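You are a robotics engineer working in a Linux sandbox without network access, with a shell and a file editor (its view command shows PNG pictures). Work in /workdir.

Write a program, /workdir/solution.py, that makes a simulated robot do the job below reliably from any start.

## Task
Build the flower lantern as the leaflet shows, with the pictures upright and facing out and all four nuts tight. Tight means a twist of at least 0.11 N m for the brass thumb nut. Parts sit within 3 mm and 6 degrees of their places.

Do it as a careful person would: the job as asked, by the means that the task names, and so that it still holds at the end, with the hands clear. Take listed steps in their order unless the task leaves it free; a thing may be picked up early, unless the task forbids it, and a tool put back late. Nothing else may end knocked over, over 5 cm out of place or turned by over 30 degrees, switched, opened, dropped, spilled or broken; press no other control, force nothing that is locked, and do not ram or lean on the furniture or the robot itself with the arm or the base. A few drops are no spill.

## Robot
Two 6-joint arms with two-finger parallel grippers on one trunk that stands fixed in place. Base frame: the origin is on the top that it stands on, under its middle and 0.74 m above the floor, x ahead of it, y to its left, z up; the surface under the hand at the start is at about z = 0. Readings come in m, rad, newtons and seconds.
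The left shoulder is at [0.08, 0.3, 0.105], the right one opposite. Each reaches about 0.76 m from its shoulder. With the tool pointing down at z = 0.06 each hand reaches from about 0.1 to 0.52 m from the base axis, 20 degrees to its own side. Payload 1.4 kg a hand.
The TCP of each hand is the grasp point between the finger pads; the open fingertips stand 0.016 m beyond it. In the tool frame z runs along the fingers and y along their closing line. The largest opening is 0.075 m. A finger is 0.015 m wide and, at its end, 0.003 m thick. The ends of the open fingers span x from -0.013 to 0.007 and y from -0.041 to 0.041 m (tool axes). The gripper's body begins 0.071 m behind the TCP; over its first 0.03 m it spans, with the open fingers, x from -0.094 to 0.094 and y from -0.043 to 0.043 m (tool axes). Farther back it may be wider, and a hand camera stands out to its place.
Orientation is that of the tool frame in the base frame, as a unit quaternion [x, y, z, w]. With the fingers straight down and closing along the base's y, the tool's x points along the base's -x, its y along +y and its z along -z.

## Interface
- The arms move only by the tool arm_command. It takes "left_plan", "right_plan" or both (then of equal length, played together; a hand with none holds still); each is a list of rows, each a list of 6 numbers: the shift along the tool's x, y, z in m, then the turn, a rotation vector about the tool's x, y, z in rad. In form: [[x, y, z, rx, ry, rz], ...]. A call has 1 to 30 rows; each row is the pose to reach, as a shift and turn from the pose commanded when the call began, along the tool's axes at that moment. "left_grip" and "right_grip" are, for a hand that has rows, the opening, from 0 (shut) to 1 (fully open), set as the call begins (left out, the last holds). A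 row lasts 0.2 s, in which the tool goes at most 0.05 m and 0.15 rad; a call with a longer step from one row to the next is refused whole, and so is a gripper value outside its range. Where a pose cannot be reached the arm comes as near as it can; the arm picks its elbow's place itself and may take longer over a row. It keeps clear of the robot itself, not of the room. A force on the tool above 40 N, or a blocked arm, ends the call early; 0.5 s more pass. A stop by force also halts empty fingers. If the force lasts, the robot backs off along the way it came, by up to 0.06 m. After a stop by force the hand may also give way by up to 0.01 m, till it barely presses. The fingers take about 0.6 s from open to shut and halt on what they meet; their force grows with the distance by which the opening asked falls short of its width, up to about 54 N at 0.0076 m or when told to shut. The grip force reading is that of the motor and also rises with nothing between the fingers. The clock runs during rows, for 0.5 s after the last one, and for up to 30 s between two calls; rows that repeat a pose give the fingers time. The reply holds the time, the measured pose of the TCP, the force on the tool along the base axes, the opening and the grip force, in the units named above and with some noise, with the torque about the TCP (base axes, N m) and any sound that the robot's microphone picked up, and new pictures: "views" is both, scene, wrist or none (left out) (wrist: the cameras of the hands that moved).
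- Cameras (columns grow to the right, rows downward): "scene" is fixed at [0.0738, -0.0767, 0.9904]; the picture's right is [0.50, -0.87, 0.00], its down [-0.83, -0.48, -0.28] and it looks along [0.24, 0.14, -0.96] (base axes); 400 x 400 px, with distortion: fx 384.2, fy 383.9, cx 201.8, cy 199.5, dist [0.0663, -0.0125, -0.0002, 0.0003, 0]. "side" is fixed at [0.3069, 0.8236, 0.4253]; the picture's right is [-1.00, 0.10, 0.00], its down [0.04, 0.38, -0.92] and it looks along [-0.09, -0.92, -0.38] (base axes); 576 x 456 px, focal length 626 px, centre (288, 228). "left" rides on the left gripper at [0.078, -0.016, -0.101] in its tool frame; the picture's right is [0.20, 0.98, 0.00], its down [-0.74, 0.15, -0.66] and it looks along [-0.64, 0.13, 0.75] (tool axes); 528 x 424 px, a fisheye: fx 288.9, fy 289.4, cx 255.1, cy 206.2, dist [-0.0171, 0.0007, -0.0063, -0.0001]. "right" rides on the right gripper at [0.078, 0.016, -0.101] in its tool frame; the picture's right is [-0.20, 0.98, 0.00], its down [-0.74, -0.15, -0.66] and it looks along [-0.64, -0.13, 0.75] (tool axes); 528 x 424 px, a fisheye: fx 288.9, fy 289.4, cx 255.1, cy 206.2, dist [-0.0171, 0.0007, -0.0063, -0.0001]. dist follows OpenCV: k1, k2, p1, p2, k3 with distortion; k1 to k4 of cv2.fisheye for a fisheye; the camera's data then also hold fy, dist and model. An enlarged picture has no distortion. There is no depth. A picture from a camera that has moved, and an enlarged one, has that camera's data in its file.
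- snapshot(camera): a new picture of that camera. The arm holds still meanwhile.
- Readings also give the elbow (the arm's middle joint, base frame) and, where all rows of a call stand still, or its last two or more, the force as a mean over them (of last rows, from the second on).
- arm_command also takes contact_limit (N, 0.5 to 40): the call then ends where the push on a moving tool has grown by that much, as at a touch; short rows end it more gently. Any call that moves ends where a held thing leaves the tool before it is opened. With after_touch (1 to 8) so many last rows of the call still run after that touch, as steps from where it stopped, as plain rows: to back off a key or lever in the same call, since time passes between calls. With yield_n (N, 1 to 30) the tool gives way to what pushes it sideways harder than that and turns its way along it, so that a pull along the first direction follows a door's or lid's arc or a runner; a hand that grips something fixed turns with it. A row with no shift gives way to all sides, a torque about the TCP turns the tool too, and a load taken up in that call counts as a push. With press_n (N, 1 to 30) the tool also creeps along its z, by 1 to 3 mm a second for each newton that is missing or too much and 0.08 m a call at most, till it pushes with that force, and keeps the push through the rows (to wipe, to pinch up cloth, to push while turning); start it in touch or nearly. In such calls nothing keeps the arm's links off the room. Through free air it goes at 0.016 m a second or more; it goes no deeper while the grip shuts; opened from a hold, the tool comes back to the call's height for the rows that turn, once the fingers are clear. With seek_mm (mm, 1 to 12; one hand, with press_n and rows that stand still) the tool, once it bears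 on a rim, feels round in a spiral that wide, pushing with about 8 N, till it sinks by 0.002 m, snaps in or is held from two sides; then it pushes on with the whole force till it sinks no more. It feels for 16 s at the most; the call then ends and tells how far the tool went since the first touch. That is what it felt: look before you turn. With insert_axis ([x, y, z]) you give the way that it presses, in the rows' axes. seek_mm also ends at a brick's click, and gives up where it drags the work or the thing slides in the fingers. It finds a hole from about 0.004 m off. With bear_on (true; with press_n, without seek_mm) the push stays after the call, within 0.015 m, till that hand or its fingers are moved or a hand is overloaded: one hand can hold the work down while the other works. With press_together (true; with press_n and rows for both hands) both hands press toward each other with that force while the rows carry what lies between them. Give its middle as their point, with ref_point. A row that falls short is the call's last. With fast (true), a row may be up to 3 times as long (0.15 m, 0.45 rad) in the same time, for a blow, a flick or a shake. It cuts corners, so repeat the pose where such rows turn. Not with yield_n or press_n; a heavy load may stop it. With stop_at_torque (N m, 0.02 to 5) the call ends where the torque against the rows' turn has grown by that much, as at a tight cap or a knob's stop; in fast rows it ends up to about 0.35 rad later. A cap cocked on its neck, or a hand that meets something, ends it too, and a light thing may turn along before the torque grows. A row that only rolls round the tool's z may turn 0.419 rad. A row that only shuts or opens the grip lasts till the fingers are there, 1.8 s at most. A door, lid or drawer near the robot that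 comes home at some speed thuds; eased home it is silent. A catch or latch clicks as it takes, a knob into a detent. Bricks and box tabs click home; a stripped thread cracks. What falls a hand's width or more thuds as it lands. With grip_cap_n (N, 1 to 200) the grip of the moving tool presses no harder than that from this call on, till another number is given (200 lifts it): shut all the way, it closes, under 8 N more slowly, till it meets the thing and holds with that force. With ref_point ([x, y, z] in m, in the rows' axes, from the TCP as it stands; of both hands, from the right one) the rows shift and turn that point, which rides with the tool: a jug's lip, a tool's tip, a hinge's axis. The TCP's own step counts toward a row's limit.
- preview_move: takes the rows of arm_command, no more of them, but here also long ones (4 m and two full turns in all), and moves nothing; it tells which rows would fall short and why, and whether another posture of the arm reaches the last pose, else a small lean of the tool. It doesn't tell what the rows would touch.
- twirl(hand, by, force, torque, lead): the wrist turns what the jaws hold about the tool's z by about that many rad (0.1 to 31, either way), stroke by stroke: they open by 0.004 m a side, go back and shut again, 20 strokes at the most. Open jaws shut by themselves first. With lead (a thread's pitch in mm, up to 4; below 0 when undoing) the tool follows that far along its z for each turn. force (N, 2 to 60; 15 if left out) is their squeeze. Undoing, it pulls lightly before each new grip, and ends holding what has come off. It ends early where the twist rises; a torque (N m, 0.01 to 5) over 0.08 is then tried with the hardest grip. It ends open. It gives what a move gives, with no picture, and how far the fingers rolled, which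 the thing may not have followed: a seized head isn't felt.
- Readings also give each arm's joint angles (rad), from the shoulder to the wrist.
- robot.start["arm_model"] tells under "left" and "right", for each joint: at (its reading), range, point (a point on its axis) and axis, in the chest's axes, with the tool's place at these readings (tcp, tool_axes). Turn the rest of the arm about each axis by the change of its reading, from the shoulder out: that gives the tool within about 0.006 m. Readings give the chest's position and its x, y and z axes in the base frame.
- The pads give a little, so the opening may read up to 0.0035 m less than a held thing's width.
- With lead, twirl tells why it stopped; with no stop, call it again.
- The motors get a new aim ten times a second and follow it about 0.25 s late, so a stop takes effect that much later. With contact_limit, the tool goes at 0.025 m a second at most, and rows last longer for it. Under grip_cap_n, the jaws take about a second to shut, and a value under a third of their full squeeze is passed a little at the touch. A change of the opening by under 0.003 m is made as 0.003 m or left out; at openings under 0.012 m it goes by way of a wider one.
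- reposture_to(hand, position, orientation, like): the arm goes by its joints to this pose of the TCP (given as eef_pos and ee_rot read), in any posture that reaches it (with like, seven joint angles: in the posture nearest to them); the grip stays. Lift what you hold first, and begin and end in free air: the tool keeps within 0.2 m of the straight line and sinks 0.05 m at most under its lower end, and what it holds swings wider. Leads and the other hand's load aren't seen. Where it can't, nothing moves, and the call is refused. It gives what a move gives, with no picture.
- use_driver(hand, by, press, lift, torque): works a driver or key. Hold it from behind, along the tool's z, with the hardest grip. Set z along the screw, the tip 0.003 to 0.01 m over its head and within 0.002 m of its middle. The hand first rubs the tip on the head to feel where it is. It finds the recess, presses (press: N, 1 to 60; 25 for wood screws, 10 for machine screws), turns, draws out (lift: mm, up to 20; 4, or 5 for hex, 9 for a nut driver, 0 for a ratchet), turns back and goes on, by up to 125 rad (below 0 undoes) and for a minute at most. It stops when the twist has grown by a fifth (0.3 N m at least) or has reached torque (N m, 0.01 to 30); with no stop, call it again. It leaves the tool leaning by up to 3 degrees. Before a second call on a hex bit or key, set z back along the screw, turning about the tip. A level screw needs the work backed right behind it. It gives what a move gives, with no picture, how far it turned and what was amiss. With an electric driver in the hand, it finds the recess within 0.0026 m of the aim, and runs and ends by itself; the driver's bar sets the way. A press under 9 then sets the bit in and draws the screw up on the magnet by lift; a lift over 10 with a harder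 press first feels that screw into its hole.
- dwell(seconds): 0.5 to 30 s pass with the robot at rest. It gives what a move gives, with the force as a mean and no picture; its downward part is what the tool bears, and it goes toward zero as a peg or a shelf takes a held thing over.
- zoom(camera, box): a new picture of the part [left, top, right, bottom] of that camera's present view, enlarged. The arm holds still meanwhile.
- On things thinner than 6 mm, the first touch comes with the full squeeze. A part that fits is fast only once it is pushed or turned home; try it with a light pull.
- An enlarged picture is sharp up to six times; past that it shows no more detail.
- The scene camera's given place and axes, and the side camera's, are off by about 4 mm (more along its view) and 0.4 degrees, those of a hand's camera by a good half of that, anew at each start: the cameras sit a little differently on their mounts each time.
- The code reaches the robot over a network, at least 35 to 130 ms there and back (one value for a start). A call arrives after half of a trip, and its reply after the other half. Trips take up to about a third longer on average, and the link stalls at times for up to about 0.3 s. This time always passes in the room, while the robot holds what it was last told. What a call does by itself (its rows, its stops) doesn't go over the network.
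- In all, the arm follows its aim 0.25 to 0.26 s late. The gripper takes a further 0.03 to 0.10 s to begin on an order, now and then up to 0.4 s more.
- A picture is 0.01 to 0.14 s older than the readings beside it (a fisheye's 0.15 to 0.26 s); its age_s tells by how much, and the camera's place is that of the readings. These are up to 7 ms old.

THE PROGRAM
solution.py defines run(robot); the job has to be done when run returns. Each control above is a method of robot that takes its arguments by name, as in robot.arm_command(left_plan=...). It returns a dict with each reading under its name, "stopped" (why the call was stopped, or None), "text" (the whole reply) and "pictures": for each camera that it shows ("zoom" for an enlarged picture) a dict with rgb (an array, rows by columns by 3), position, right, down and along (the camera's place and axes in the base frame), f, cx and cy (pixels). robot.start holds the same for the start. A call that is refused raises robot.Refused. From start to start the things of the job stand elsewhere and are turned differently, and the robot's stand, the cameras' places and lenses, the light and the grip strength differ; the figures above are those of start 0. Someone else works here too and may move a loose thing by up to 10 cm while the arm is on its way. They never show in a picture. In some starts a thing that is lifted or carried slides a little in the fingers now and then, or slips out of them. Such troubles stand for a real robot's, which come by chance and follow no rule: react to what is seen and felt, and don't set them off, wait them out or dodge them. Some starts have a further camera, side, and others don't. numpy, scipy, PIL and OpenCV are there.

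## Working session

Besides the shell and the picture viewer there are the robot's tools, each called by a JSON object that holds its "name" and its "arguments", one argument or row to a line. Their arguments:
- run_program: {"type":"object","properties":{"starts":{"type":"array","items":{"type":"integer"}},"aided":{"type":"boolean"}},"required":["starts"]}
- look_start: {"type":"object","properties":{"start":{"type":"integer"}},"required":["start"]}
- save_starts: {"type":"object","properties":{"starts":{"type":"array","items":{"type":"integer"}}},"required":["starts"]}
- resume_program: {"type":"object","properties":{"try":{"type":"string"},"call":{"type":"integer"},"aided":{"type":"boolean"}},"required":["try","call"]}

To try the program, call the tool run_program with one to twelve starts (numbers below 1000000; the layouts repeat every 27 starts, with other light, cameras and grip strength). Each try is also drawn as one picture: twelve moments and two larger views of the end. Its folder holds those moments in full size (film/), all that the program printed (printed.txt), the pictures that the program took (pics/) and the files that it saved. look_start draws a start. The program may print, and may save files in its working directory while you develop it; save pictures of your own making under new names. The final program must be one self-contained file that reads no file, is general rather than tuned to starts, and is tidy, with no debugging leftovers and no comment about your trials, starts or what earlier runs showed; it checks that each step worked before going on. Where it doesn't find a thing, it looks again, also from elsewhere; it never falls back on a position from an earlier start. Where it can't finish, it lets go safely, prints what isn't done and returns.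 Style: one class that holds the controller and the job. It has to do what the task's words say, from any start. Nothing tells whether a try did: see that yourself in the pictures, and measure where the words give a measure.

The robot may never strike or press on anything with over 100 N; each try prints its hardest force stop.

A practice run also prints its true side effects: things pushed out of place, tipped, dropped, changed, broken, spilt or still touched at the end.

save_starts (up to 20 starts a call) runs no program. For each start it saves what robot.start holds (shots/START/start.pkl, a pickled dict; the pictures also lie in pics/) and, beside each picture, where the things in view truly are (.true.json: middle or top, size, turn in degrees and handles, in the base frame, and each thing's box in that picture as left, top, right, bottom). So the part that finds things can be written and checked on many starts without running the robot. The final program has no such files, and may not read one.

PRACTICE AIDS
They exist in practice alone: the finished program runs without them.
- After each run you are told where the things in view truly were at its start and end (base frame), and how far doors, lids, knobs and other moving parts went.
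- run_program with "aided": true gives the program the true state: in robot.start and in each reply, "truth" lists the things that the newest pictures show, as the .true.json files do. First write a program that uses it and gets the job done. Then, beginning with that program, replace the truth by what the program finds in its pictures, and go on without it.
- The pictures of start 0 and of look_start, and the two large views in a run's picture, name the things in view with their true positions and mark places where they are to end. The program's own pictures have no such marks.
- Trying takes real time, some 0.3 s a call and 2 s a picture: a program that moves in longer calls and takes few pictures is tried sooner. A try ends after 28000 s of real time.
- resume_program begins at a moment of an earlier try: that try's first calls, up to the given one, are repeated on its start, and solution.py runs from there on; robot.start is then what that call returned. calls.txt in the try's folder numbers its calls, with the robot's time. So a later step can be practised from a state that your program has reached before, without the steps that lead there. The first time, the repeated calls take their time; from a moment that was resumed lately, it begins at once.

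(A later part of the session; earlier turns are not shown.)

```bash
cd /workdir/dev && cat p5_job.py
```

```text
    # ------------------------------------------------------------------ keeping track of things

    def refit(self, arm, thing, views, doubt, at=None):
        """Locates a thing anew, within some doubt of where it was. Returns whether it was seen there."""
        at = thing.pose if at is None else at
        fit = self.fit(thing, views, at, doubt + carried(self.eye_cov(arm), (at - self.eye(arm))[:3, 3]))
        if fit.share >= SEEN:
            thing.pose = fit.pose
            if thing.state == "placed":
                thing.on_base = inverse(self.base.pose) @ fit.pose
        return fit.share >= SEEN

    def refit_lantern(self, arm, views, shift=0.001):
        """Locates the lantern anew by its base and, once that is on, its frame. Returns whether it was seen."""
        seen = False
        for part in self.placed("frame") + [self.base]:
            on_base = inverse(self.base.pose) @ part.pose
            standing = pose([*self.base.pose[:2, 3], MAT_TOP], Z * yaw_of(self.base.pose)) @ on_base
            for doubt in [0.4 * MM] if seen else [shift, shift + 0.004]:
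                if self.refit(arm, part, views, flat(doubt, doubt / 0.06), standing):
                    part.on_base, seen = on_base, True
                    self.put(self.base, part.pose @ inverse(on_base))
                    break
        return seen

    def view_lantern(self, arm, *subjects, shift=0.001):
        """Looks at the lantern and at some points, and locates it. Returns the pictures."""
        views = self.look(arm, *subjects or [place(self.base.pose, prism(square(BASE), 0, ROD_TOP))])
        if not self.refit_lantern(arm, views, shift):
            raise Trouble("the lantern is not where it was", self.base)
        return views

    def holds(self, arm):
        return arm.held is not None and arm.opening > HANDLING[arm.held.kind].width * 0.8 - MM

    def check_hold(self, arm):
        if not self.holds(arm):
            raise Trouble(f"the {arm.held.kind} is not in the fingers")

    def held_pose(self, arm):
        return self.tool(arm) @ arm.in_hand

    def fit_held(self, arm, views, shifts, angles):
        """Fits the held thing, with doubts in millimetres and degrees in the plane of the pads and out of it."""
        tool, at = self.tool(arm), self.eye(arm) @ arm.in_eye
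        doubt = spread(np.take(shifts, [0, 1, 0]) * MM, np.take(angles, [1, 0, 1]) * DEG, tool)
        return self.fit(arm.held, views, at, carried(doubt, at[:3, 3] - place(tool, Z * 0.005)))

    def refit_held(self, arm, views):
        """Measures how the held thing lies in the fingers, where it may have slid."""
        self.check_hold(arm)
        stayed = self.fit_held(arm, views, (0.3, 0.08), (0.3, 0.05))
        slid = self.fit_held(arm, views, (5, 0.08), (5, 0.05))
        best = slid if slid.share > stayed.share + 0.06 and slid.count > 30 else stayed
        if best.share < 0.3 and best.count > 30:
            raise Trouble(f"the {arm.held.kind} is not seen in the fingers")
        arm.in_hand = inverse(self.tool(arm)) @ best.pose
        if best is slid:
            arm.in_eye = inverse(self.eye(arm)) @ best.pose

    # ------------------------------------------------------------------ taking and letting go

    def park(self, arm):
        """Takes a hand out of the way of the other one and of the scene camera."""
        if abs(arm.q - PARKED).max() > 0.1:
            self.travel(arm, self.tool(arm, PARKED))

    def call_up(self, arm):
        """Makes an arm the one that works."""
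        self.park(next(other for other in self.arms.values() if other is not arm))
        self.working = arm
        if arm.anchors < ANCHORS:
            self.calibrate(arm)

    def take(self, plan):
        """Comes down on a thing, located once more from close by, and grips it."""
        arm, thing, how = plan.arm, plan.thing, HANDLING[plan.thing.kind]
        self.call_up(arm)
        in_stand, before = thing.kind == "panel" and thing.state == "loose", thing.pose
        top = self.above(arm, plan.start @ plan.grasp, how.rise)
        lookouts = [pose(-back * in_stand * before[:3, 1]) @ top for back in (0.04, 0.03, 0.02, 0.01, 0.0)]
        self.travel(arm, self.reachable(arm, lookouts), how.gape)
        if thing.state == "placed":
            self.view_lantern(arm)
        elif not self.relocate(thing, self.look(arm, place(before, thing.shape.corners)), self.guesses(thing.kind, before),
                               carried(self.eye_cov(arm), (before - self.eye(arm))[:3, 3])):
            raise Trouble(f"the {thing.kind} is not where it was", thing)
        start = min(thing.pose @ how.turns @ inverse(before) @ plan.start, key=lambda at: np.linalg.norm(gap(at, plan.start)[3:]))
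        if np.linalg.norm(gap(start, plan.start)[3:]) > 12 * DEG:
            raise Trouble(f"the {thing.kind} lies otherwise than it seemed")
        target = start @ plan.grasp
        self.settle(arm, self.above(arm, target, how.rise), np.array([2, 2, 4]) * MM)
        self.glide(arm, target, stride=0.01, hold=0)
        self.settle(arm, target, np.array([0.8, 0.8, 1.2]) * MM, tries=5)
        arm.held, arm.in_hand = thing, inverse(plan.grasp)
        thing.home, thing.tries, thing.shape = start, 0, SHAPES[thing.kind]
        if in_stand:
            self.holder("stand", start)
        self.grip(arm, 0, how.force, rows=4)
        self.check_hold(arm)
        views = self.look(arm, place(start, thing.shape.corners))
        arm.in_eye = inverse(self.eye(arm)) @ self.tool(arm) @ centred(inverse(self.tool(arm)) @ start, plan.grasp)
        fit = self.fit_held(arm, views, (0.4, 0.8), (0.25, 0.6))
        if fit.share >= SEEN:
            arm.in_eye = inverse(self.eye(arm)) @ fit.pose
        arm.in_hand = inverse(self.tool(arm)) @ self.eye(arm) @ arm.in_eye

    def withdraw(self, arm, height):
        """Raises the fingertips straight up."""
        tops = [self.above(arm, self.tool(arm), height, lean) for lean in (2, 3, 1, 4, 0, 6, -2)]
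        self.glide(arm, self.reachable(arm, tops))

    def lift(self, arm):
        """Lifts what a hand has taken clear of where it stood."""
        arm.held.state = "held"
        self.withdraw(arm, 0.025)
        self.check_hold(arm)

    def release(self, arm, rise=True):
        """Opens the fingers and rises from what they held."""
        how, arm.held = HANDLING[arm.held.kind], None
        self.grip(arm, how.width + ROOM)
        if rise:
            self.withdraw(arm, how.rise)

    def guesses(self, kind, at):
        """The shapes and poses that a loose thing may have if it seems to be at some pose, each with its doubt."""
        if kind == "panel":
            return [(SHAPES[rack], at, flat(0.005, 4 * DEG)) for rack in RACKS]
        if kind == "base":
            poses = [(at, flat(0.006, 5 * DEG))]
        elif kind == "frame":
            poses = [(at, spread([0.004, 0.004, 0.003], np.array([2.5, 2.5, 4]) * DEG))]
        elif kind == "roof":
            poses = [(at, flat(0.004, 4 * DEG))] + [(at @ spin(2, yaw * DEG), spread([0.004, 0.004, 0.002], np.array([6, 6, 10]) * DEG))
                                                    for yaw in (0, 30, -30)]
        elif kind == "post":
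            poses = [(at @ spin(2, yaw * DEG), flat(0.003, 10 * DEG)) for yaw in ((0, 30, -30) if at[2, 2] > 0.7 else (0,))]
        else:
            middle = place(at, Z * (NUT_MIDDLE if kind == "nut" else CANDLE_H / 2))
            floor = pose([*middle[:2], self.floor(middle)])
            poses = [(floor @ resting(kind, tilt), flat(0.004, 0.1 * DEG)) for tilt in ((0, np.pi) if kind == "nut" else (0,))]
            poses += [(floor @ spin(2, yaw * DEG) @ resting(kind, np.pi / 2), flat(0.004, 15 * DEG)) for yaw in range(0, 360, 45)]
        return [(SHAPES[kind], at, doubt) for at, doubt in poses]

    def relocate(self, thing, views, guesses, blur=0.0):
        """Takes the best fit from some guesses for a thing's pose. Returns whether it was seen."""
        fits = [(self.fit(thing, views, at, doubt + blur), thing.shape) for thing.shape, at, doubt in guesses]
        best, thing.shape = max(fits, key=lambda entry: entry[0].share)
        self.put(thing, best.pose)
        return best.share >= SEEN and best.count > 30

    def set_down(self, arm, end):
        """Carries the held thing over a pose, lowers it there and lets go."""
        thing = arm.held
        self.travel(arm, pose(Z * 0.03) @ end @ inverse(arm.in_hand))
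        self.refit_held(arm, self.look(arm, place(self.held_pose(arm), thing.shape.corners)))
        for attempt in range(5 if thing.kind in ("post", "panel") else 0):
            shifted = end @ pose(Y * (0, 1, -1, 2, -2)[attempt] * 0.7 * MM)
            if self.enter(arm, np.array([pose(Z * (STAND_H + 0.003)), pose(Z * 0.005)]) @ shifted, [0 * Z], (0.5, 0.4, 1.5)) < 0.003:
                break
        self.lower(arm, end, 0, stride=0.008)
        self.settle(arm, end @ inverse(arm.in_hand), np.array([3, 3, 1]) * MM, tries=3)
        thing.pose, thing.state, thing.seat = self.held_pose(arm), "loose", None
        self.release(arm)

    def set_aside(self, plan):
        """Takes a loose thing and sets it down as planned, where it falls onto its nearest side or end."""
        thing = plan.thing
        self.take(plan)
        self.lift(plan.arm)
        self.set_down(plan.arm, plan.end)
        middle = place(thing.pose, Z * NUT_MIDDLE)
        floor = pose([*middle[:2], self.floor(middle)], Z * np.arctan2(-thing.pose[0, 1], thing.pose[1, 1]))
        thing.pose = floor @ resting("nut", np.round(tilt_of(thing.pose) / (np.pi / 2)) * np.pi / 2)

    def steer(self, plan):
        """Slides the lantern over the mat, holding it by one of its parts."""
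        arm, handle = plan.arm, plan.thing
        self.take(plan)
        self.glide(arm, *(plan.bases @ handle.on_base @ inverse(arm.in_hand)), stride=0.008)
        self.put(self.base, level(self.held_pose(arm) @ inverse(handle.on_base)))
        self.release(arm)
        self.view_lantern(arm, shift=0.003)

    # ------------------------------------------------------------------ fitting parts into the lantern

    def sight(self, arm, seat):
        """Measures the held part and its seat in the same pictures. Returns the seat's pose."""
        part = arm.held
        corners = place(self.held_pose(arm), part.shape.corners)
        views = self.view_lantern(arm, np.r_[corners, corners - Z * 0.025])
        self.refit_held(arm, views)
        goal = self.base.pose @ seat
        if part.kind == "panel":
            posts = sorted(self.placed("post"), key=lambda post: np.linalg.norm(post.pose[:3, 3] - goal[:3, 3]))[:2]
            ends = []
            for post in posts:
                self.refit(arm, post, views, flat(0.4 * MM, DEG), self.base.pose @ post.seat)
                inward = max((X, Y, -X, -Y), key=lambda axis: (post.pose[:3, :3] @ axis) @ (goal - post.pose)[:3, 3])
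                ends.append(place(post.pose, inward * (CORE + POST) / 4 + Z * POST_H))
            along = (ends[1] - ends[0]) * np.sign((ends[1] - ends[0]) @ goal[:3, 0])
            goal = pose([*np.mean(ends, 0)[:2], goal[2, 3]], Z * np.arctan2(along[1], along[0]))
        return goal

    def lower(self, arm, goal, height, **options):
        """Moves the held part to a height over a goal."""
        self.glide(arm, pose(Z * height) @ goal @ inverse(arm.in_hand), **options)

    def enter(self, arm, way, points, within):
        """Lines some points of the held part up at the first pose of a way, and follows it. Returns how far they lag."""
        way, points = way @ inverse(arm.in_hand), place(arm.in_hand, points)
        if not self.settle(arm, way[0], np.array(within) * MM, points, way[0] @ arm.in_hand):
            return np.inf
        self.glide(arm, *way[1:], stride=0.003, lead=0.8)
        return (place(self.tool(arm), points) - place(way[-1], points))[:, 2].max()

    def pass_gate(self, arm, goal, gate):
        """Lowers the held part into a mouth that lies at some height over its goal. Returns whether it went in."""
        kind, how = arm.held.kind, HANDLING[arm.held.kind]
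        if kind != "panel":
            points = prism(square(SPAN), 0, 0)[::2] if kind == "frame" else [0 * Z]
            way, within = np.array([pose(Z * (gate + 0.0025)), pose(Z * (gate - 0.0055))]) @ goal, 0.5 * how.play / MM
            return self.enter(arm, way, points, (within, within, 1.5)) < 0.003 + 0.1 * how.rest
        side = np.sign(arm.in_hand[0, 0])
        corner = X * side * PANEL / 2

        def tilted(*stops):
            return np.array([goal @ pose(corner + X * side * out * MM + Z * (gate - depth * MM), Y * side * tilt * DEG)
                             @ pose(-corner) for tilt, out, depth in stops])

        return (self.enter(arm, tilted((6, -1.5, -2.5), (6, -1.5, 5.5)), [corner], (1, 0.25, 1.5)) < 0.003 and
                self.enter(arm, tilted((6, -0.5, 5.5), (6, 2, 6), (2, 2, 7), (0, 1, 8)), [-corner], (2, 0.3, 1.5)) < 0.003)

    def sink(self, arm, goal, *heights):
        """Lets the held part down by stages to some heights over its goal. Returns whether it followed."""
        for height in heights:
            self.lower(arm, goal, height, stride=0.008)
            if self.stopped or (self.held_pose(arm) - goal)[2, 3] > max(height, 0) + 0.004:
                return False
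        return True

    def insert(self, arm, seat):
        """Carries the held part over its seat and down into it, looking before each mouth and at the end."""
        part, how, misses = arm.held, HANDLING[arm.held.kind], 0

        def over(goal, height, aside=0.0):
            return pose(Z * height) @ goal @ inverse(arm.in_hand) @ pose(Y * arm.side * aside)

        self.travel(arm, self.reachable(arm, [over(self.base.pose @ seat, how.drop - less * MM, how.aside) for less in (0, 2, 4)]))
        for _ in range(16):
            goal = self.sight(arm, seat)
            off = place(self.held_pose(arm), part.shape.corners) - place(goal, part.shape.corners)
            height, astray = off[:, 2].max(), np.linalg.norm(off[:, :2].mean(0))
            if height < how.rest + 0.002 and astray < 0.003:
                return
            gates = [gate for gate in how.gates if gate < height + 0.0025]
            if not gates:
                self.lower(arm, goal, how.rest - 0.004)
            elif astray > 0.005 and height > how.gates[0]:
                self.glide(arm, over(goal, gates[0] + 0.008, how.aside), over(goal, gates[0] + 0.007), stride=0.005)
            else:
                dither = unit((goal - self.eye(arm))[:3, 3] * [1, 1, 0]) * how.play * (0, 0, 1, -1, 2, -2)[misses % 6]
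                if not (self.pass_gate(arm, pose(dither) @ goal, gates[0]) and (gates[0] < 0.01 or self.sink(
                        arm, goal, *[gates[0] - 0.018] * (gates[0] > 0.03), gates[1] + 0.005 if gates[1:] else -0.001))):
                    misses, up = misses + 1, gates[0] + 0.008 - (self.held_pose(arm) - goal)[2, 3]
                    self.glide(arm, pose(Z * max(up, 0.004)) @ self.tool(arm), stride=0.005)
        raise Trouble(f"the {part.kind} does not go into its place")

    def install(self, plan):
        """Takes a part unless it is held, puts it in its seat, lets go and checks that it is there."""
        arm, part, how = plan.arm, plan.thing, HANDLING[plan.thing.kind]
        seat = inverse(self.base.pose) @ plan.end
        if not arm.held:
            self.take(plan)
            self.lift(arm)
        self.call_up(arm)
        part.seat, part.tries = seat, part.tries + 1
        self.insert(arm, seat)
        part.state, part.on_base = "placed", pose(Z * how.rest) @ seat
        self.put(self.base, self.base.pose)
        self.release(arm, rise=part.kind != "nut")
        views = self.view_lantern(arm, place(part.pose, part.shape.corners))
        if not self.refit(arm, part, views, spread(0.7 * MM, DEG)):
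            raise Trouble(f"the {part.kind} is not seen in its place", part)

    # ------------------------------------------------------------------ the nuts

    def swing(self, arm, tools, width):
        """Sets the fingers and then swings the tool briskly through some poses."""
        q = self.aim(arm, tools)
        q += arm.bias + STICTION * np.tanh(np.diff(np.r_[[arm.q], q], axis=0) / 0.01)
        corners = np.r_[[self.joints(arm, arm.command)], np.clip(q, Q_MIN, Q_MAX)]
        self.follow(arm, corners, stride=0.14, hold=0, width=width, fast=True, grip_cap_n=200)

    def tighten(self, arm, tool, press):
        """Turns a seated nut with the hardest grip, pressing the lantern onto the mat. Returns the greatest twist."""
        self.grip(arm, 0, rows=3)
        inward = unit((self.base.pose - tool)[:3, 3] * [1, 1, 0])
        start, axis, twists = self.tool(arm), pose(place(tool, [-0.001, 0, 0.011])), [0.0]
        for angle in np.arange(0, 50, 5) * DEG:
            q = self.aim(arm, axis @ spin(2, -angle) @ inverse(axis) @ start)
            slope = np.array([gap(self.forward(arm, q), self.forward(arm, q + step)) for step in 1e-5 * np.eye(6)]) / 1e-5
            q += slope[:, :3] @ (press * (0.1 * inward - Z)) / STIFFNESS
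            self.follow(arm, [np.clip(q, Q_MIN, Q_MAX)], hold=0)
            twists.append(abs((q - arm.q)[5]) * STIFFNESS[5])
            if twists[-1] > TWIST_AIM or (max(twists) > 0.15 and twists[-1] < max(twists[:-1]) - 0.01):
                break
        self.twists = twists
        self.follow(arm, [arm.q])
        self.grip(arm, 2 * NUT + ROOM)
        return max(twists)

    def screw(self, arm, nut):
        """Runs a nut down its rod, stroke by stroke, and tightens it."""
        wide, tries, turned = 2 * NUT + ROOM, 0, 0.0
        while turned < 3 * NUT_START / THREAD_PITCH * 2 * np.pi and tries < 4:
            views = self.view_lantern(arm, place(nut.pose, nut.shape.corners), shift=0.0015)
            rod = self.base.pose @ nut.seat
            guess = pose(Z * np.clip((nut.pose - rod)[2, 3], 0, NUT_START)) @ rod
            if not self.refit(arm, nut, views, spread([0.2 * MM, 0.2 * MM, MM], 0.1 * DEG), guess):
                raise Trouble("a nut is not seen on its rod", nut)
            height = max((nut.pose - rod)[2, 3], 0.0)
            stroke = self.plan_stroke(arm, rod[:3, 3] + Z * height)
            if not stroke:
                raise Trouble("a nut cannot be turned where it is")
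            rows, pitch = stroke.tools, THREAD_PITCH * stroke.angle / (2 * np.pi)
            self.glide(arm, *rows[:np.argmin([np.linalg.norm(gap(self.tool(arm), row)) for row in rows]) + 1][::-1], width=wide)
            left = height
            for _ in range(min(int(np.ceil(height / pitch + 0.3)), 3) if height > 0.25 * MM or not tries else 0):
                rows = pose(-Z * pitch * (left > pitch)) @ rows
                self.swing(arm, rows[1:], 2 * NUT - 0.0037)
                if arm.opening < arm.width + 0.7 * MM:
                    raise Trouble("a nut has left the fingers")
                self.swing(arm, rows[-2::-1], wide)
                left, turned = max(left - pitch, 0), turned + stroke.angle
            nut.on_base = pose(Z * left) @ nut.seat
            self.put(self.base, self.base.pose)
            if height < 0.4 * MM:
                tries += 1
                self.settle(arm, rows[1], np.array([0.7, 0.7, 1.5]) * MM, tries=4)
                nut.twist = self.tighten(arm, rows[1], 10 + 2 * tries)
                if nut.twist > TWIST_ENOUGH:
                    self.withdraw(arm, 0.03)
                    return
        raise Trouble("a nut does not become tight")
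```

```bash
cd /workdir/dev && cat p6_find.py p7_top.py
```

```text
    # ------------------------------------------------------------------ finding the mat and the parts

    def place_mat(self, views):
        """Puts the mat where green ends along the most of its outline. Returns the share of the outline that is seen."""
        step, best = 0.004, 0.0
        cells = np.stack(np.meshgrid(np.arange(-0.1, 0.9, step), np.arange(-1, 1, step), [MAT_TOP], indexing="ij"), -1)[:, :, 0]
        green = np.max([self.paint(view, self.is_green(view.rgb), cells) for view in views], axis=0)
        offsets = np.moveaxis(np.mgrid[-90:91, -90:91], 0, -1) * step
        for yaw in np.arange(-30, 30.1, 0.5) * DEG:
            outside = (abs(offsets @ turn(Z * yaw)[:2, :2]) - MAT_HALF).max(-1) / 0.012
            kernel = -outside * np.exp(-outside ** 2)
            score = cv2.filter2D(green, -1, kernel / kernel[kernel > 0].sum(), borderType=cv2.BORDER_CONSTANT)
            if score.max() > best:
                best, self.mat = score.max(), pose(cells.reshape(-1, 3)[score.argmax()], Z * yaw)
        return best

    def paint(self, view, mask, points):
        """A mask's values where a view shows some points; zero outside the picture."""
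        return self.sample(np.pad(mask.astype(np.float32), 1), self.project(view, points) + 1)

    def find_mat(self):
        """Clears both hands away and finds the mat, in pictures from before and after that."""
        def picture(camera):
            return self.make_view(camera, self.robot.snapshot(camera=camera)["pictures"][camera])

        fixed, riding = [self.make_view("scene", self.robot.start["pictures"]["scene"])], []
        for arm in self.arms.values():
            self.rise(arm)
            riding.append(picture(arm.name))
            self.follow(arm, [PARKED])
        fixed.append(picture("scene"))
        if self.place_mat(fixed) < 0.4 and self.place_mat(fixed + riding) < 0.25:
            raise Trouble("the mat is not in sight")

    def keep(self, view, green):
        """Keeps a picture for the search, its pixels labelled by the material whose colour is the nearest."""
        r, g, b = np.moveaxis(np.log((view.rgb + 4) / (green + 4)), -1, 0)
        tints = np.dstack([r - g, g - b, (r + g + b) / 20])[:, :, None]
        view.labels = np.argmin(((tints - np.array(list(TINTS.values()), np.float32)) ** 2).sum(-1), -1).astype(np.int8)
        view.open = np.ones(view.labels.shape, bool)
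        self.mask(view, view.hand + self.blockers(*self.placed() * (self.base.state == "lost")))
        self.views.append(view)

    def mask(self, view, blockers):
        """Marks the pixels of a kept picture that some solids account for."""
        pixels = (np.mgrid[:132, :132].T.reshape(-1, 2) + 0.5) * view.size / 132 - 0.5
        covered = self.hidden(view.pose[:3, 3], place(view.pose, self.rays(view, pixels)),
                              [(at, planes, margin + 1.5 * MM) for at, planes, margin in blockers])
        view.open &= cv2.resize(covered.reshape(132, 132).astype(np.uint8), view.size, interpolation=cv2.INTER_NEAREST) == 0

    def votes(self, view, materials, points, among=True):
        """For some points: whether a kept picture shows them in the colour of some materials, and whether at all."""
        coloured = np.isin(view.labels, [list(TINTS).index(material) for material in materials])
        return np.array([self.paint(view, mask & among, points) for mask in (coloured, view.labels >= 0)])

    def candidates(self, kind, signs):
        """The poses at which a kind's shape fits the space that has its colour in the kept pictures, the best first."""
        step, low, high, found = 0.004, TABLE_SPOTS.min(0), TABLE_SPOTS.max(0), []
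        cells = place(self.mat, np.moveaxis(np.mgrid[low[0]:high[0]:step, low[1]:high[1]:step, :1], 0, -1)[:, :, 0])
        cells[..., 2] = self.floor(cells)
        offsets = np.moveaxis(np.mgrid[-24:25, -24:25, :1], 0, -1).reshape(-1, 3) * step
        for sign in signs:
            rests = spin(2, np.arange(0, sign.period, 6) * DEG) @ sign.rest
            scores = np.zeros((len(rests), *cells.shape[:2]))
            for height, material in sign.layers.items():
                hits, seen = sum(self.votes(view, [material], cells + Z * height, view.open) for view in self.views)
                share = (hits - 0.3 * seen) / (seen + 1) / len(sign.layers)
                for rest, score in zip(rests, scores):
                    local = np.c_[place(inverse(rest), offsets + Z * height), np.ones(len(offsets))].T
                    outside = np.min([(planes @ local).max(0) for planes in SHAPES[kind].solids], axis=0).reshape(49, 49)
                    inner, ring = outside < step / 2, (outside > step) & (outside < 3.5 * step)
                    score += cv2.filter2D(share, -1, inner / inner.sum(), borderType=cv2.BORDER_CONSTANT)
                    score -= 0.7 * cv2.filter2D(np.maximum(share, 0), -1, ring / ring.sum(), borderType=cv2.BORDER_CONSTANT)
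            best = scores.max(0)
            found += [(best[i, j], pose(cells[i, j], Z * yaw_of(self.mat)) @ rests[scores[:, i, j].argmax()])
                      for i, j in np.argwhere((best == ndimage.maximum_filter(best, 9)) & (best > sign.least))]
        return [at for _, at in sorted(found, key=lambda entry: -entry[0])]

    def tally(self, thing, view, materials, points):
        """How many of some points of a thing a kept picture shows in the colour of some materials, and how many at all."""
        points = place(thing.pose, points)
        covered = self.hidden(view.pose[:3, 3], points, self.blockers(thing) + view.hand)
        return self.votes(view, materials, points)[:, 0] @ ~covered

    def best_views(self, thing):
        """Up to four kept pictures that show much of a thing in its colour."""
        points, materials = SHAPES[thing.kind].dots, SIGNS[thing.kind][0].layers.values()
        hits, seen = np.array([self.tally(thing, view, materials, points[::len(points) // 200 + 1]) for view in self.views]).T
        sizes = hits * (hits > 0.4 * seen) / [np.linalg.norm((view.pose - thing.pose)[:3, 3]) for view in self.views]
        return [self.views[i] for i in np.argsort(-sizes)[:4] if sizes[i] > 0.25 * sizes.max()]

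    def put(self, thing, at):
        """Notes a thing's pose; the lantern's parts ride on its base."""
        thing.pose = at
        for part in self.placed() if thing is self.base else []:
            part.pose = at @ part.on_base

    def confirm(self, thing, guesses):
        """Whether colours and edges in at least two kept pictures bear out one of some guesses, which lie close together."""
        before = thing.pose
        self.put(thing, guesses[0][1])
        views = self.best_views(thing)
        if len(views) > 1 and self.relocate(thing, views, guesses) and len(self.best_views(thing)) > 1 and all(
                np.linalg.norm((other.pose - thing.pose)[:3, 3]) > 0.015 for other in self.loose(thing.kind)):
            return True
        self.put(thing, before)
        return False

    def holder(self, kind, at):
        """Notes a stand, a peg or the rails, unless they are known."""
        if all(thing.kind != kind or np.linalg.norm((thing.pose - at)[:3, 3]) > 0.03 for thing in self.things):
            self.things.append(Record(kind=kind, shape=SHAPES[kind], pose=at, state="fixed"))

    def face_panel(self, panel):
        """Turns a panel's pose round if its picture is on the other face. Returns whether the kept pictures tell."""
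        face, front = self.rng.uniform([-0.03, 0, 0.02], [0.03, 0, 0.085], (300, 3)), 0.0
        for view in self.views:
            flowers, seen = self.tally(panel, view, ["brass", "red", "blue"], face)
            facing = unit(place(panel.pose, Z * PANEL_H / 2) - view.pose[:3, 3]) @ panel.pose[:3, 1]
            front += (flowers - 0.015 * seen) * np.sign(facing) * (abs(facing) > 0.45)
        return front > 10 or front < -10 and self.relocate(panel, self.best_views(panel), self.guesses("panel", panel.pose @ spin(2, np.pi)))

    def adopt(self, thing):
        """Notes a thing that has been found on the table, with what it stands in or lies on."""
        thing.state, thing.seat = "loose", None
        for view in self.views:
            self.mask(view, [(thing.pose, planes, 0.5 * MM) for planes in thing.shape.solids])
        if thing.kind == "post" and tilt_of(thing.pose) < 30 * DEG:
            self.holder("peg", thing.pose)
        if thing.kind == "frame" and all(other.kind != "rails" for other in self.things):
            rails = [at for at in self.candidates("rails", [RAILS]) if np.linalg.norm((at - thing.pose)[:2, 3]) < 0.12]
            if rails:
                self.holder("rails", rails[0])

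    def detect(self, kind):
        """Looks for the lost things of a kind in the kept pictures: where they were being put, and on the table."""
        if len(self.views) < 2 or not self.lost(kind):
            return
        for thing in self.lost(kind):
            if thing.seat is not None and self.base.state != "lost":
                seated = self.base.pose @ pose(Z * HANDLING[kind].rest) @ thing.seat
                if self.confirm(thing, [(SHAPES[kind], seated, spread([0.5 * MM, 0.5 * MM, 2 * MM], DEG))]):
                    thing.state, thing.on_base = "placed", inverse(self.base.pose) @ thing.pose
        places = self.candidates(kind, SIGNS[kind])[:len(self.lost(kind)) + 4]
        if kind == "base" and self.placed():
            last = yaw_of(self.base.pose)
            places = [pose(at[:3, 3], Z * (last + wrap(yaw_of(at) - last, np.pi / 2))) for at in [self.base.pose] + places]
        for at in places:
            for thing in self.lost(kind)[:1]:
                if self.confirm(thing, self.guesses(kind, at)) and (kind != "panel" or self.face_panel(thing)):
                    self.adopt(thing)

    def lost(self, kind=None):
        return [thing for thing in self.things if thing.state == "lost" and kind in (None, thing.kind)]

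    def survey(self):
        """Looks round the table till all lost things are found, first near where they were; the hands stay above them."""
        spots, beyond = place(self.mat, TABLE_SPOTS), np.maximum(abs(TABLE_SPOTS[:, :2]) - MAT_HALF, 0)
        self.views, self.unseen = [], np.exp(-np.linalg.norm(beyond, axis=1) / 0.1) * (spots[:, 0] > 0)
        if self.working:
            self.rise(self.working)
            self.unseen += 10 * np.exp(-(KDTree([thing.pose[:2, 3] for thing in self.lost()]).query(spots[:, :2])[0] / 0.1) ** 2)
        try:
            for _ in range(10):
                if self.lost():
                    self.ceiling = spots + Z * max(thing.shape.corners[:, 2].max() for thing in self.lost())
                    self.explore()
                    for kind in SIGNS:
                        self.detect(kind)
        finally:
            ours = KDTree([thing.pose[:2, 3] for thing in self.things]).query(spots[:, :2])[0] < 0.11
            self.views, self.ceiling = [], spots[(beyond[:, 1] > 0.07) & ~ours] + Z * CLUTTER

    # ------------------------------------------------------------------ the job

    def fasten(self, nut):
        """Screws a nut tight, with the hand that is at work if that does it about as well as the other."""
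        axis = (self.base.pose @ nut.seat)[:3, 3] + Z * NUT_START
        strokes = [stroke for arm in self.arms.values() if (stroke := self.plan_stroke(arm, axis))]
        if not strokes:
            raise Trouble("a nut cannot be turned where it is")
        stroke = max(strokes, key=lambda stroke: stroke.pace * (1.5 if stroke.arm is self.working else 1))
        arm, tool = stroke.arm, stroke.tools[len(stroke.tools) // 2]
        self.call_up(arm)
        if np.linalg.norm((self.tool(arm) - tool)[:3, 3]) > 0.02:
            self.travel(arm, self.above(arm, tool, 0.02), HANDLING["nut"].gape)
        self.screw(arm, nut)

    def put_back(self, arm):
        """Sets the held thing down where it was taken from."""
        thing = arm.held
        self.call_up(arm)
        self.set_down(arm, thing.home)
        thing.state = "lost"

    def advance(self, kind):
        """Takes the next step toward having all parts of a kind in the lantern."""
        if self.lost("base"):
            raise Trouble("the lantern's base is not found")
        for arm in self.arms.values():
            if arm.held:
                plan = arm.held.seat is not None and arm.held.tries < 3 and self.plan_seating_held(arm)
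                return self.install(plan) if plan else self.put_back(arm)
        for nut in self.placed("nut"):
            if nut.twist < TWIST_ENOUGH:
                return self.fasten(nut)
        for part in sorted(self.loose(kind), key=lambda thing: thing.pose[0, 3]):
            if kind == "nut" and tilt_of(part.pose) > 30 * DEG:
                plan = self.plan_tipping(part)
                if plan:
                    return self.set_aside(plan)
                continue
            plan = self.plan_seating(part)
            if not self.steered and (not plan or plan.cost > dict(panel=2.9 if self.placed("panel") else 9, nut=4.3).get(kind, 9)):
                steering = self.plan_steering(part)
                if steering:
                    self.steered = True
                    return self.steer(steering)
            if plan:
                self.steered = False
                return self.install(plan)
        raise Trouble(f"no {kind} can be brought to its place")

    def undone(self):
        """The kinds of parts that are not all in place yet, or not tight, in the leaflet's order."""
        return [kind for kind in HANDLING
                if sum(kind != "nut" or part.twist >= TWIST_ENOUGH for part in self.placed(kind)) < COUNTS[kind]]

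    def make_safe(self, trouble):
        """After a failed step: lets go of what has not been lifted, takes the hand clear, and notes what is lost."""
        arm = self.working
        if arm and arm.held and not (arm.held.state == "held" and self.holds(arm)):
            thing = arm.held
            thing.pose = self.held_pose(arm) if thing.state == "held" else thing.pose
            (self.base if thing.state == "placed" else thing).state = "lost"
            self.release(arm, rise=False)
        elif arm and not arm.held and arm.width < 2 * NUT:
            self.grip(arm, 2 * NUT + ROOM)
        if trouble.lost:
            trouble.lost.state = "lost"
        if arm:
            self.rise(arm)

    def build(self):
        """Goes through the leaflet's steps; after one that fails, it goes on from what is then seen."""
        self.find_mat()
        attempts = collections.Counter()
        while self.undone():
            stage = sum(1 + (part.twist >= TWIST_ENOUGH) for part in self.placed())
            attempts[stage] += 1
            if attempts[stage] > ATTEMPTS:
                raise Trouble("the same step keeps failing")
            try:
                if self.lost():
                    self.survey()
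                for kind in self.undone()[:1]:
                    self.advance(kind)
            except Trouble as trouble:
                print("Trying again:", trouble)
                self.make_safe(trouble)

    def clear_away(self):
        """Puts back whatever is held and takes both hands away."""
        for arm in sorted(self.arms.values(), key=lambda arm: arm is not self.working):
            try:
                if arm.held:
                    self.put_back(arm)
                self.park(arm)
            except Trouble:
                if arm.held:
                    self.release(arm, rise=False)
                self.rise(arm)

    def run(self):
        try:
            self.build()
        except (Trouble, self.robot.Refused) as trouble:
            print("Giving up:", trouble)
        self.clear_away()
        print("Not done: " + ", ".join(self.undone()) if self.undone() else "The lantern is built.")


def run(robot):
    LanternBuilder(robot).run()
```

```bash
cd /workdir/dev && cat xh.py x9.py mk.sh ed.py; cat dbg.py | head -150; cat mock.py
```

```text
def before_method(name, before):
    old = getattr(LanternBuilder, name)
    def new(self, *a, **k):
        before(self, *a, **k); return old(self, *a, **k)
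    setattr(LanternBuilder, name, new)
def _lean(G): return round(np.arctan2(-G[2, 0], -G[2, 2]) / DEG)
for _n in ('install', 'steer', 'set_aside'):
    before_method(_n, lambda B, p, _n=_n: log('==', _n.upper(), p.thing.kind, p.arm.name, *(('at', p.start[:3, 3] * 1e3, 'lean', _lean(p.grasp)) if hasattr(p, 'start') else ('held',)), 'cost', round(p.cost, 1), *((f'turn {wrap(yaw_of(p.bases[-1]) - yaw_of(B.base.pose)) / DEG:.0f}', (p.bases[-1] - B.base.pose)[:2, 3] * 1e3) if _n == 'steer' else ())))
wrap_method('take', lambda B, r, p: log('TOOK', p.thing.kind, 'opening', p.arm.opening, mmdeg(gap(inverse(p.grasp), p.arm.in_hand))))
wrap_method('enter', lambda B, r, arm, *a: log('   lag', round(r * 1e3, 1), 'F', arm.force))
wrap_method('sight', lambda B, g, arm, seat: log('   REL', arm.held.kind, mmdeg(gap(g, B.held_pose(arm))), 'F', arm.force))
wrap_method('tighten', lambda B, r, *a: log('   TWIST', round(r, 3), np.array(B.twists) * 100))
wrap_method('install', lambda B, r, p: log('   SEATED', p.thing.kind, mmdeg(gap(p.thing.seat, p.thing.on_base))))
wrap_method('steer', lambda B, r, p: log('   STEERED', mmdeg(gap(p.bases[-1], B.base.pose))))
def _refit(B, r, arm, thing, *a):
    if thing.kind == 'nut' and thing.state == 'placed': log('   nut', r, mmdeg(gap(thing.seat, thing.on_base))[:22])
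wrap_method('refit', _refit)
def vs_truth(thing, at):
    h = dict(base=.135, post=POST_H, panel=PANEL_H, frame=.008, nut=NUT_H, candle=.061, roof=ROOF_H)[thing.kind]
    c = place(at, Z * h / 2); ts = [t for t in getattr(SPY, 'truth', []) if t['name'].endswith(thing.kind)]
    if not ts: return ''
    t = min(ts, key=lambda t: np.linalg.norm(t['centre'] - c)); return f"T{np.round((c - t['centre']) * 1e3, 1)} tilt {tilt_of(at) / DEG:.1f}/{t['tilt']}"
wrap_method('refit_held', lambda B, r, arm, views: log('   HELD', mmdeg(gap(B.plan_now, arm.in_hand)), vs_truth(arm.held, B.held_pose(arm))))
def _took(B, r, p): B.plan_now = p.arm.in_hand; log('   GRIPPED', vs_truth(p.thing, B.held_pose(p.arm)))
wrap_method('take', _took)
wrap_method('settle', lambda B, r, *a, **k: r or log('   not settled'))
def true(B, *names, low=.0):
    seen = {}
    for cam in ('scene', 'side'):
        if cam in CAMS or cam == 'scene':
            try: seen.update({(t['name'], tuple(t['centre'])): t for t in B.robot.snapshot(camera=cam).get('truth', [])})
            except Exception: pass
    for t in seen.values():
        if any(t['name'].endswith(n) for n in names) and t['centre'][2] > low: log('      TRUE', t['name'], t['centre'], t['yaw'], t['tilt'])
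CAMS = ('side',)
KINDS = ('candle', 'post', 'panel', 'frame', 'nut', 'roof')
def _ms(B, t):
    log('TROUBLE', t, ' '.join(f'{f.name}:{f.lineno}' for f in _tb.extract_tb(t.__traceback__)[1:] if f.name != 'new'))
before_method('make_safe', _ms)
def _desc(t): return f"{t.kind}{np.round(t.pose[:3, 3] * 1e3).astype(int)}t{tilt_of(t.pose) / DEG:.0f} {vs_truth(t, t.pose @ (spin(0, -3 * DEG) if t.kind == 'panel' else np.eye(4)))}"
wrap_method('adopt', lambda B, r, t: log('FOUND', _desc(t)))
wrap_method('explore', lambda B, r: log('explored', B.working.name, len(B.views)))
wrap_method('survey', lambda B, r: (log('SURVEYED lost:', [t.kind for t in B.lost()]), save_state(B)))
wrap_method('advance', lambda B, r, k: save_state(B))
wrap_method('make_safe', lambda B, r, k: save_state(B))
wrap_method('relocate', lambda B, r, t, views, *a: t.state == 'loose' and log('RELOCATED', r, _desc(t)))
def job(B, first=None):
    try:
        if first: B.find_mat = first
        B.run(); log('END', B.undone()); print(round(SPY.time), 's')
    except Exception as e:
        log('CRASH', repr(e), ' '.join(f'{f.name}:{f.lineno}' for f in _tb.extract_tb(e.__traceback__)[1:] if f.name != 'new')); save_state(B); print('CRASH', repr(e), SPY.time)
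    finally: flush()
def run(robot):
    global VERBOSE
    VERBOSE = 2
    job(begin(robot))
#!/bin/bash
cd /workdir/dev; cat p[0-9]_*.py truth.py dbg.py $@ > ../solution.py
python3 -m py_compile ../solution.py
def sub(f, a, b, n=1):
    s = open('/workdir/dev/' + f).read(); assert s.count(a) >= 1, (f, a); open('/workdir/dev/' + f, 'w').write(s.replace(a, b, n))
def method(f, name, text):
    "replaces a method of the class"
    import re
    s = open('/workdir/dev/' + f).read(); m = re.search(r'^(    @staticmethod\n)?    def ' + name + r'\(.*?(?=^    def |^    @|^    # ---|^\S|\Z)', s, re.S | re.M)
    tail = '\n' if m.end() < len(s) and text else ''
    open('/workdir/dev/' + f, 'w').write(s[:m.start()] + (text.strip('\n') + '\n' if text else '') + tail + s[m.end():])

# ---- development only: logging
import time as _time, pickle as _pickle, os as _os, traceback as _tb
np.set_printoptions(precision=2, suppress=True, linewidth=200, sign=' ')
class Spy:
    def __init__(s, r): s.r = r; s.start = r.start; s.Refused = r.Refused; s.n = 0; s.last = r.start; s.t0 = _time.time(); s.time = 0; s.alltruth = []
    def __getattr__(s, name):
        def f(**k):
            s.n += 1; t0 = _time.time(); rep = getattr(s.r, name)(**k); TIMES[name] = TIMES.get(name, 0) + _time.time() - t0
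            s.truth = rep.get('truth', []) or getattr(s, 'truth', [])
            if name != 'zoom':
                s.last = rep if 'time_s' in rep else s.last; s.time = rep.get('time_s', s.time)
                if rep.get('stopped'): log('STOPPED', name, rep['stopped'])
                for l in rep['text'].split('\n'):
                    if not l.startswith(('left', 'right', 'chest', 'time_s', 'taken')) and l.strip(): log('   TEXT', l[:260])
            return rep
        return f
SPY = None; TIMES = {}; LOG = open('log.txt', 'w')
def log(*a): print(f'[{SPY.n} {SPY.time:.0f}s {_time.time() - SPY.t0:.0f}r]', *a, file=LOG, flush=True)
def mmdeg(g): return f'{g[:3] * 1e3}mm {g[3:] / DEG}deg'
def draw(B, view, items):
    im = np.clip(view.rgb * 1.2, 0, 255).astype(np.uint8)[..., ::-1].copy()
    for edges, at, bl in items:
        l = B.outline(view, edges, at, bl)
        if not l.shows.any(): continue
        o, c = B.match(view, l, 2.)
        for p, n, ok in zip(l.pixels[l.shows], l.normals[l.shows], (c > .4) & (abs(o) < 1.3)):
            t = n[::-1] * [1, -1] * 1.5
            cv2.line(im, tuple(((p - t) * 16).astype(int)), tuple(((p + t) * 16).astype(int)), (255, 255, 0) if ok else (0, 0, 255), 1, cv2.LINE_AA, 4)
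    return im[::-1, ::-1].copy() if view.camera in HANDS else im
def wrap_method(name, after):
    if not hasattr(LanternBuilder, name): return
    old = getattr(LanternBuilder, name)
    def new(self, *a, **k):
        r = old(self, *a, **k); after(self, r, *a, **k); return r
    setattr(LanternBuilder, name, new)
VERBOSE = 1; SAVE = True
def _fit(B, r, thing, views, at, prior, edges=None, **k):
    if VERBOSE > 1 and (thing.state != 'lost' or r.share > .4): log('   fit', thing.kind, thing.state, mmdeg(gap(at, r.pose)), 'share', round(r.share, 2), r.count)
    if SAVE and thing.state != 'lost':
        for v in views:
            if hasattr(v, 'n'):
                v.items[id(thing)] = (thing.shape.edges if edges is None else edges, r.pose, B.blockers(thing) + v.hand); PENDING[v.n] = (B, v)
PENDING = {}
def flush():
    _os.makedirs('dbg', exist_ok=True)
    for n, (B, v) in PENDING.items(): cv2.imwrite(f'dbg/{n:04d}.jpg', draw(B, v, v.items.values()))
    PENDING.clear()
def _zoom(B, v, *a, **k):
    flush()
    if v: v.n = SPY.n; v.items = {}
wrap_method('fit', _fit); wrap_method('zoom', _zoom)
def _grid(B, r, view, prior):
    if VERBOSE > 1: log('   grid', view.camera, *((mmdeg(gap(view.pose, r.pose)), round(r.share, 2), 'sd', np.sqrt(np.diag(inverse(r.information + np.eye(6))))[:3] * 1e3) if r else ('none',)))
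wrap_method('fit_grid', _grid)
def _anch(old=LanternBuilder.anchor):
    def new(B, arm, view, fit, prior):
        n, eye = arm.anchors, view.pose; old(B, arm, view, fit, prior)
        if view.pose is not eye: log('anchor by edges', arm.name, arm.anchors > n, (B.eye(arm) - eye)[:3, 3] * 1e3)
    LanternBuilder.anchor = new
_anch()
def _cal(B, r, arm):
    sd = np.sqrt(np.diag(arm.cov)); log('calibrated', arm.name, 'foot', mmdeg(arm.error[FOOT_ERROR]), 'off', arm.error[OFFSET] / DEG, 'mount', mmdeg(arm.error[MOUNT]), 'sd', sd[MOUNT][:3] * 1e3, 'lash', arm.error[LASH] / DEG)
wrap_method('calibrate', _cal)
def _settle(B, r, arm, *a, **k):
    if VERBOSE > 2: log('   settled', 'bias', arm.bias * 1e3, 'F', arm.force)
wrap_method('settle', _settle)
def begin(robot):
    global SPY
    SPY = Spy(robot); return LanternBuilder(SPY)
def by_truth(B):
    r = B.robot.snapshot(camera='scene'); t = B.robot.start['truth'] + r['truth']
    B.things = things_from_truth(B, list({(x['name'], round(x['centre'][0], 2), round(x['centre'][1], 2)): x for x in t}.values())); B.mat = mat_from(B.things); B.base = next(t for t in B.things if t.kind == 'base')
    log(len(B.things), 'things')
def save_state(B):
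    flush(); _pickle.dump({k: v for k, v in vars(B).items() if k != 'robot'}, open(f'state{SPY.n}.pkl', 'wb')); log('STATE saved', {k: round(v) for k, v in TIMES.items()}, 'cpu', round(_time.process_time()))
def load_state(robot, path):
    global SPY
    SPY = Spy(robot); B = LanternBuilder.__new__(LanternBuilder); B.robot = SPY; vars(B).update(_pickle.load(open(path, 'rb')))
    SPY.n = int(path.split('state')[-1][:-4])
    if 'left_eef_pos' in robot.start: B.take_readings(robot.start)
    return B
def third_view(B, cam, points):
    p = B.robot.start['pictures'].get(cam) or B.robot.snapshot(camera=cam)['pictures'][cam]
    return B.zoom(B.make_view(cam, p), points)
"ideal robot: checks the planning and the code paths of the whole job"
from off import *
import traceback
class Ideal:
    def __init__(s,B):
        s.B=B; s.t=0; s.n=0; s.cmd={n:a.read.copy() for n,a in B.arms.items()}; s.read=dict(s.cmd); s.open={n:.075 for n in B.arms}; s.width=0; s.looks=0; s.clip=0
    def reply(s):
        r=dict(stopped=None,time_s=s.t)
        for n in s.cmd:
            r.update({n+'_eef_pos':s.read[n][:3,3],n+'_ee_rot':Rotation.from_matrix(s.read[n][:3,:3]).as_quat(),n+'_opening':s.open[n],n+'_contact_force':[0,0,0],n+'_torque':[0,0,0]})
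        return r
    def arm_command(s,fast=False,**k):
        s.n+=1
        for n,a in s.B.arms.items():
            rows=k.get(n+'_plan')
            if rows is None: continue
            assert 1<=len(rows)<=30
            P=[np.eye(4)]+[pose(r[:3],r[3:]) for r in rows]
            for p,q in zip(P,P[1:]):
                g=gap(p,q); assert np.linalg.norm(g[:3])<=.05*(3 if fast else 1) and np.linalg.norm(g[3:])<=.15*(3 if fast else 1),g
            s.cmd[n]=s.cmd[n]@P[-1]; q=B.joints(a,s.cmd[n])
            d=q-a.q; q=a.q+np.sign(d)*np.maximum(abs(d)-STICTION*.8,0)
            s.read[n]=B.forward(a,np.clip(q,Q_MIN,Q_MAX)); s.t+=.2*len(rows)+.6
            if n+'_grip' in k: s.open[n]=max(k[n+'_grip']*.075,s.width)
        return s.reply()
def mock(s,seed):
    global B
    B=fake(s); R=B.robot=Ideal(B); rng=np.random.default_rng(seed); B.rng=rng
    for a in B.arms.values(): a.error=rng.normal(size=39)*ERROR_SIZES*.8; a.error[LASH]=-.1*DEG; a.error[PLAY]=0
    def look(arm,*sub): arm.anchors+=1; R.t+=.6; R.looks+=1; return []
    B.look=look; B.fit=lambda thing,views,at,prior,*a,**k: Record(pose=at,share=1.,cov=prior,count=99)
    take,tighten=B.take,B.tighten
    def take2(plan): R.width=HANDLING[plan.thing.kind].width; return take(plan)
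    B.take=take2; B.tighten=lambda *a: tighten(*a)*0+.22
    return B,R
if __name__=='__main__':
  seed=int(os.environ.get('SEED',0))
  for s in [int(a) for a in sys.argv[1:]] or LAYOUTS:
    B,R=mock(s,seed*100+s); out=[]; t0=time.process_time()
    for name in ('install','steer','set_aside'):
        def f(plan,old=getattr(B,name),name=name): out.append(dict(install='',steer='S',set_aside='T')[name]+f'{plan.arm.name[0]}{plan.cost:.1f}'); return old(plan)
        setattr(B,name,f)
    try:
        B.unseen=np.ones(len(TABLE_SPOTS)); B.keep=lambda *a:0
        for t in B.things:
            t.seat=None
            if t.kind=='panel': t.pose=level(t.pose); t.shape=SHAPES[list(RACKS)[0]]
        B.things=[t for t in B.things if t.kind!='stand']
        def relocate(thing,views,guesses,blur=0): return True
        B.relocate=relocate
        spots, beyond = place(B.mat, TABLE_SPOTS), np.maximum(abs(TABLE_SPOTS[:, :2]) - MAT_HALF, 0)
        ours = KDTree([thing.pose[:2, 3] for thing in B.things]).query(spots[:, :2])[0] < 0.11; B.ceiling=spots[(beyond[:, 1] > 0.07) & ~ours] + Z * CLUTTER
        for a in B.arms.values(): B.rise(a)
        for a in B.arms.values(): B.park(a)
        k=0; last=None
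        while B.undone():
            kind=B.undone()[0]
            if kind!=last: out.append(kind[:3]+':'); k=0; last=kind
            B.advance(kind); k+=1; assert k<20
        for a in B.arms.values(): B.park(a)
    except Exception as e: out.append('FAIL '+repr(e)+' '+' '.join(f'{f.name}:{f.lineno}' for f in traceback.extract_tb(e.__traceback__)[1:]))
    print(f'{s:2d} {R.t:.0f}s {R.n}c {R.looks}l cpu{time.process_time()-t0:.0f}',' '.join(out),flush=True)
```

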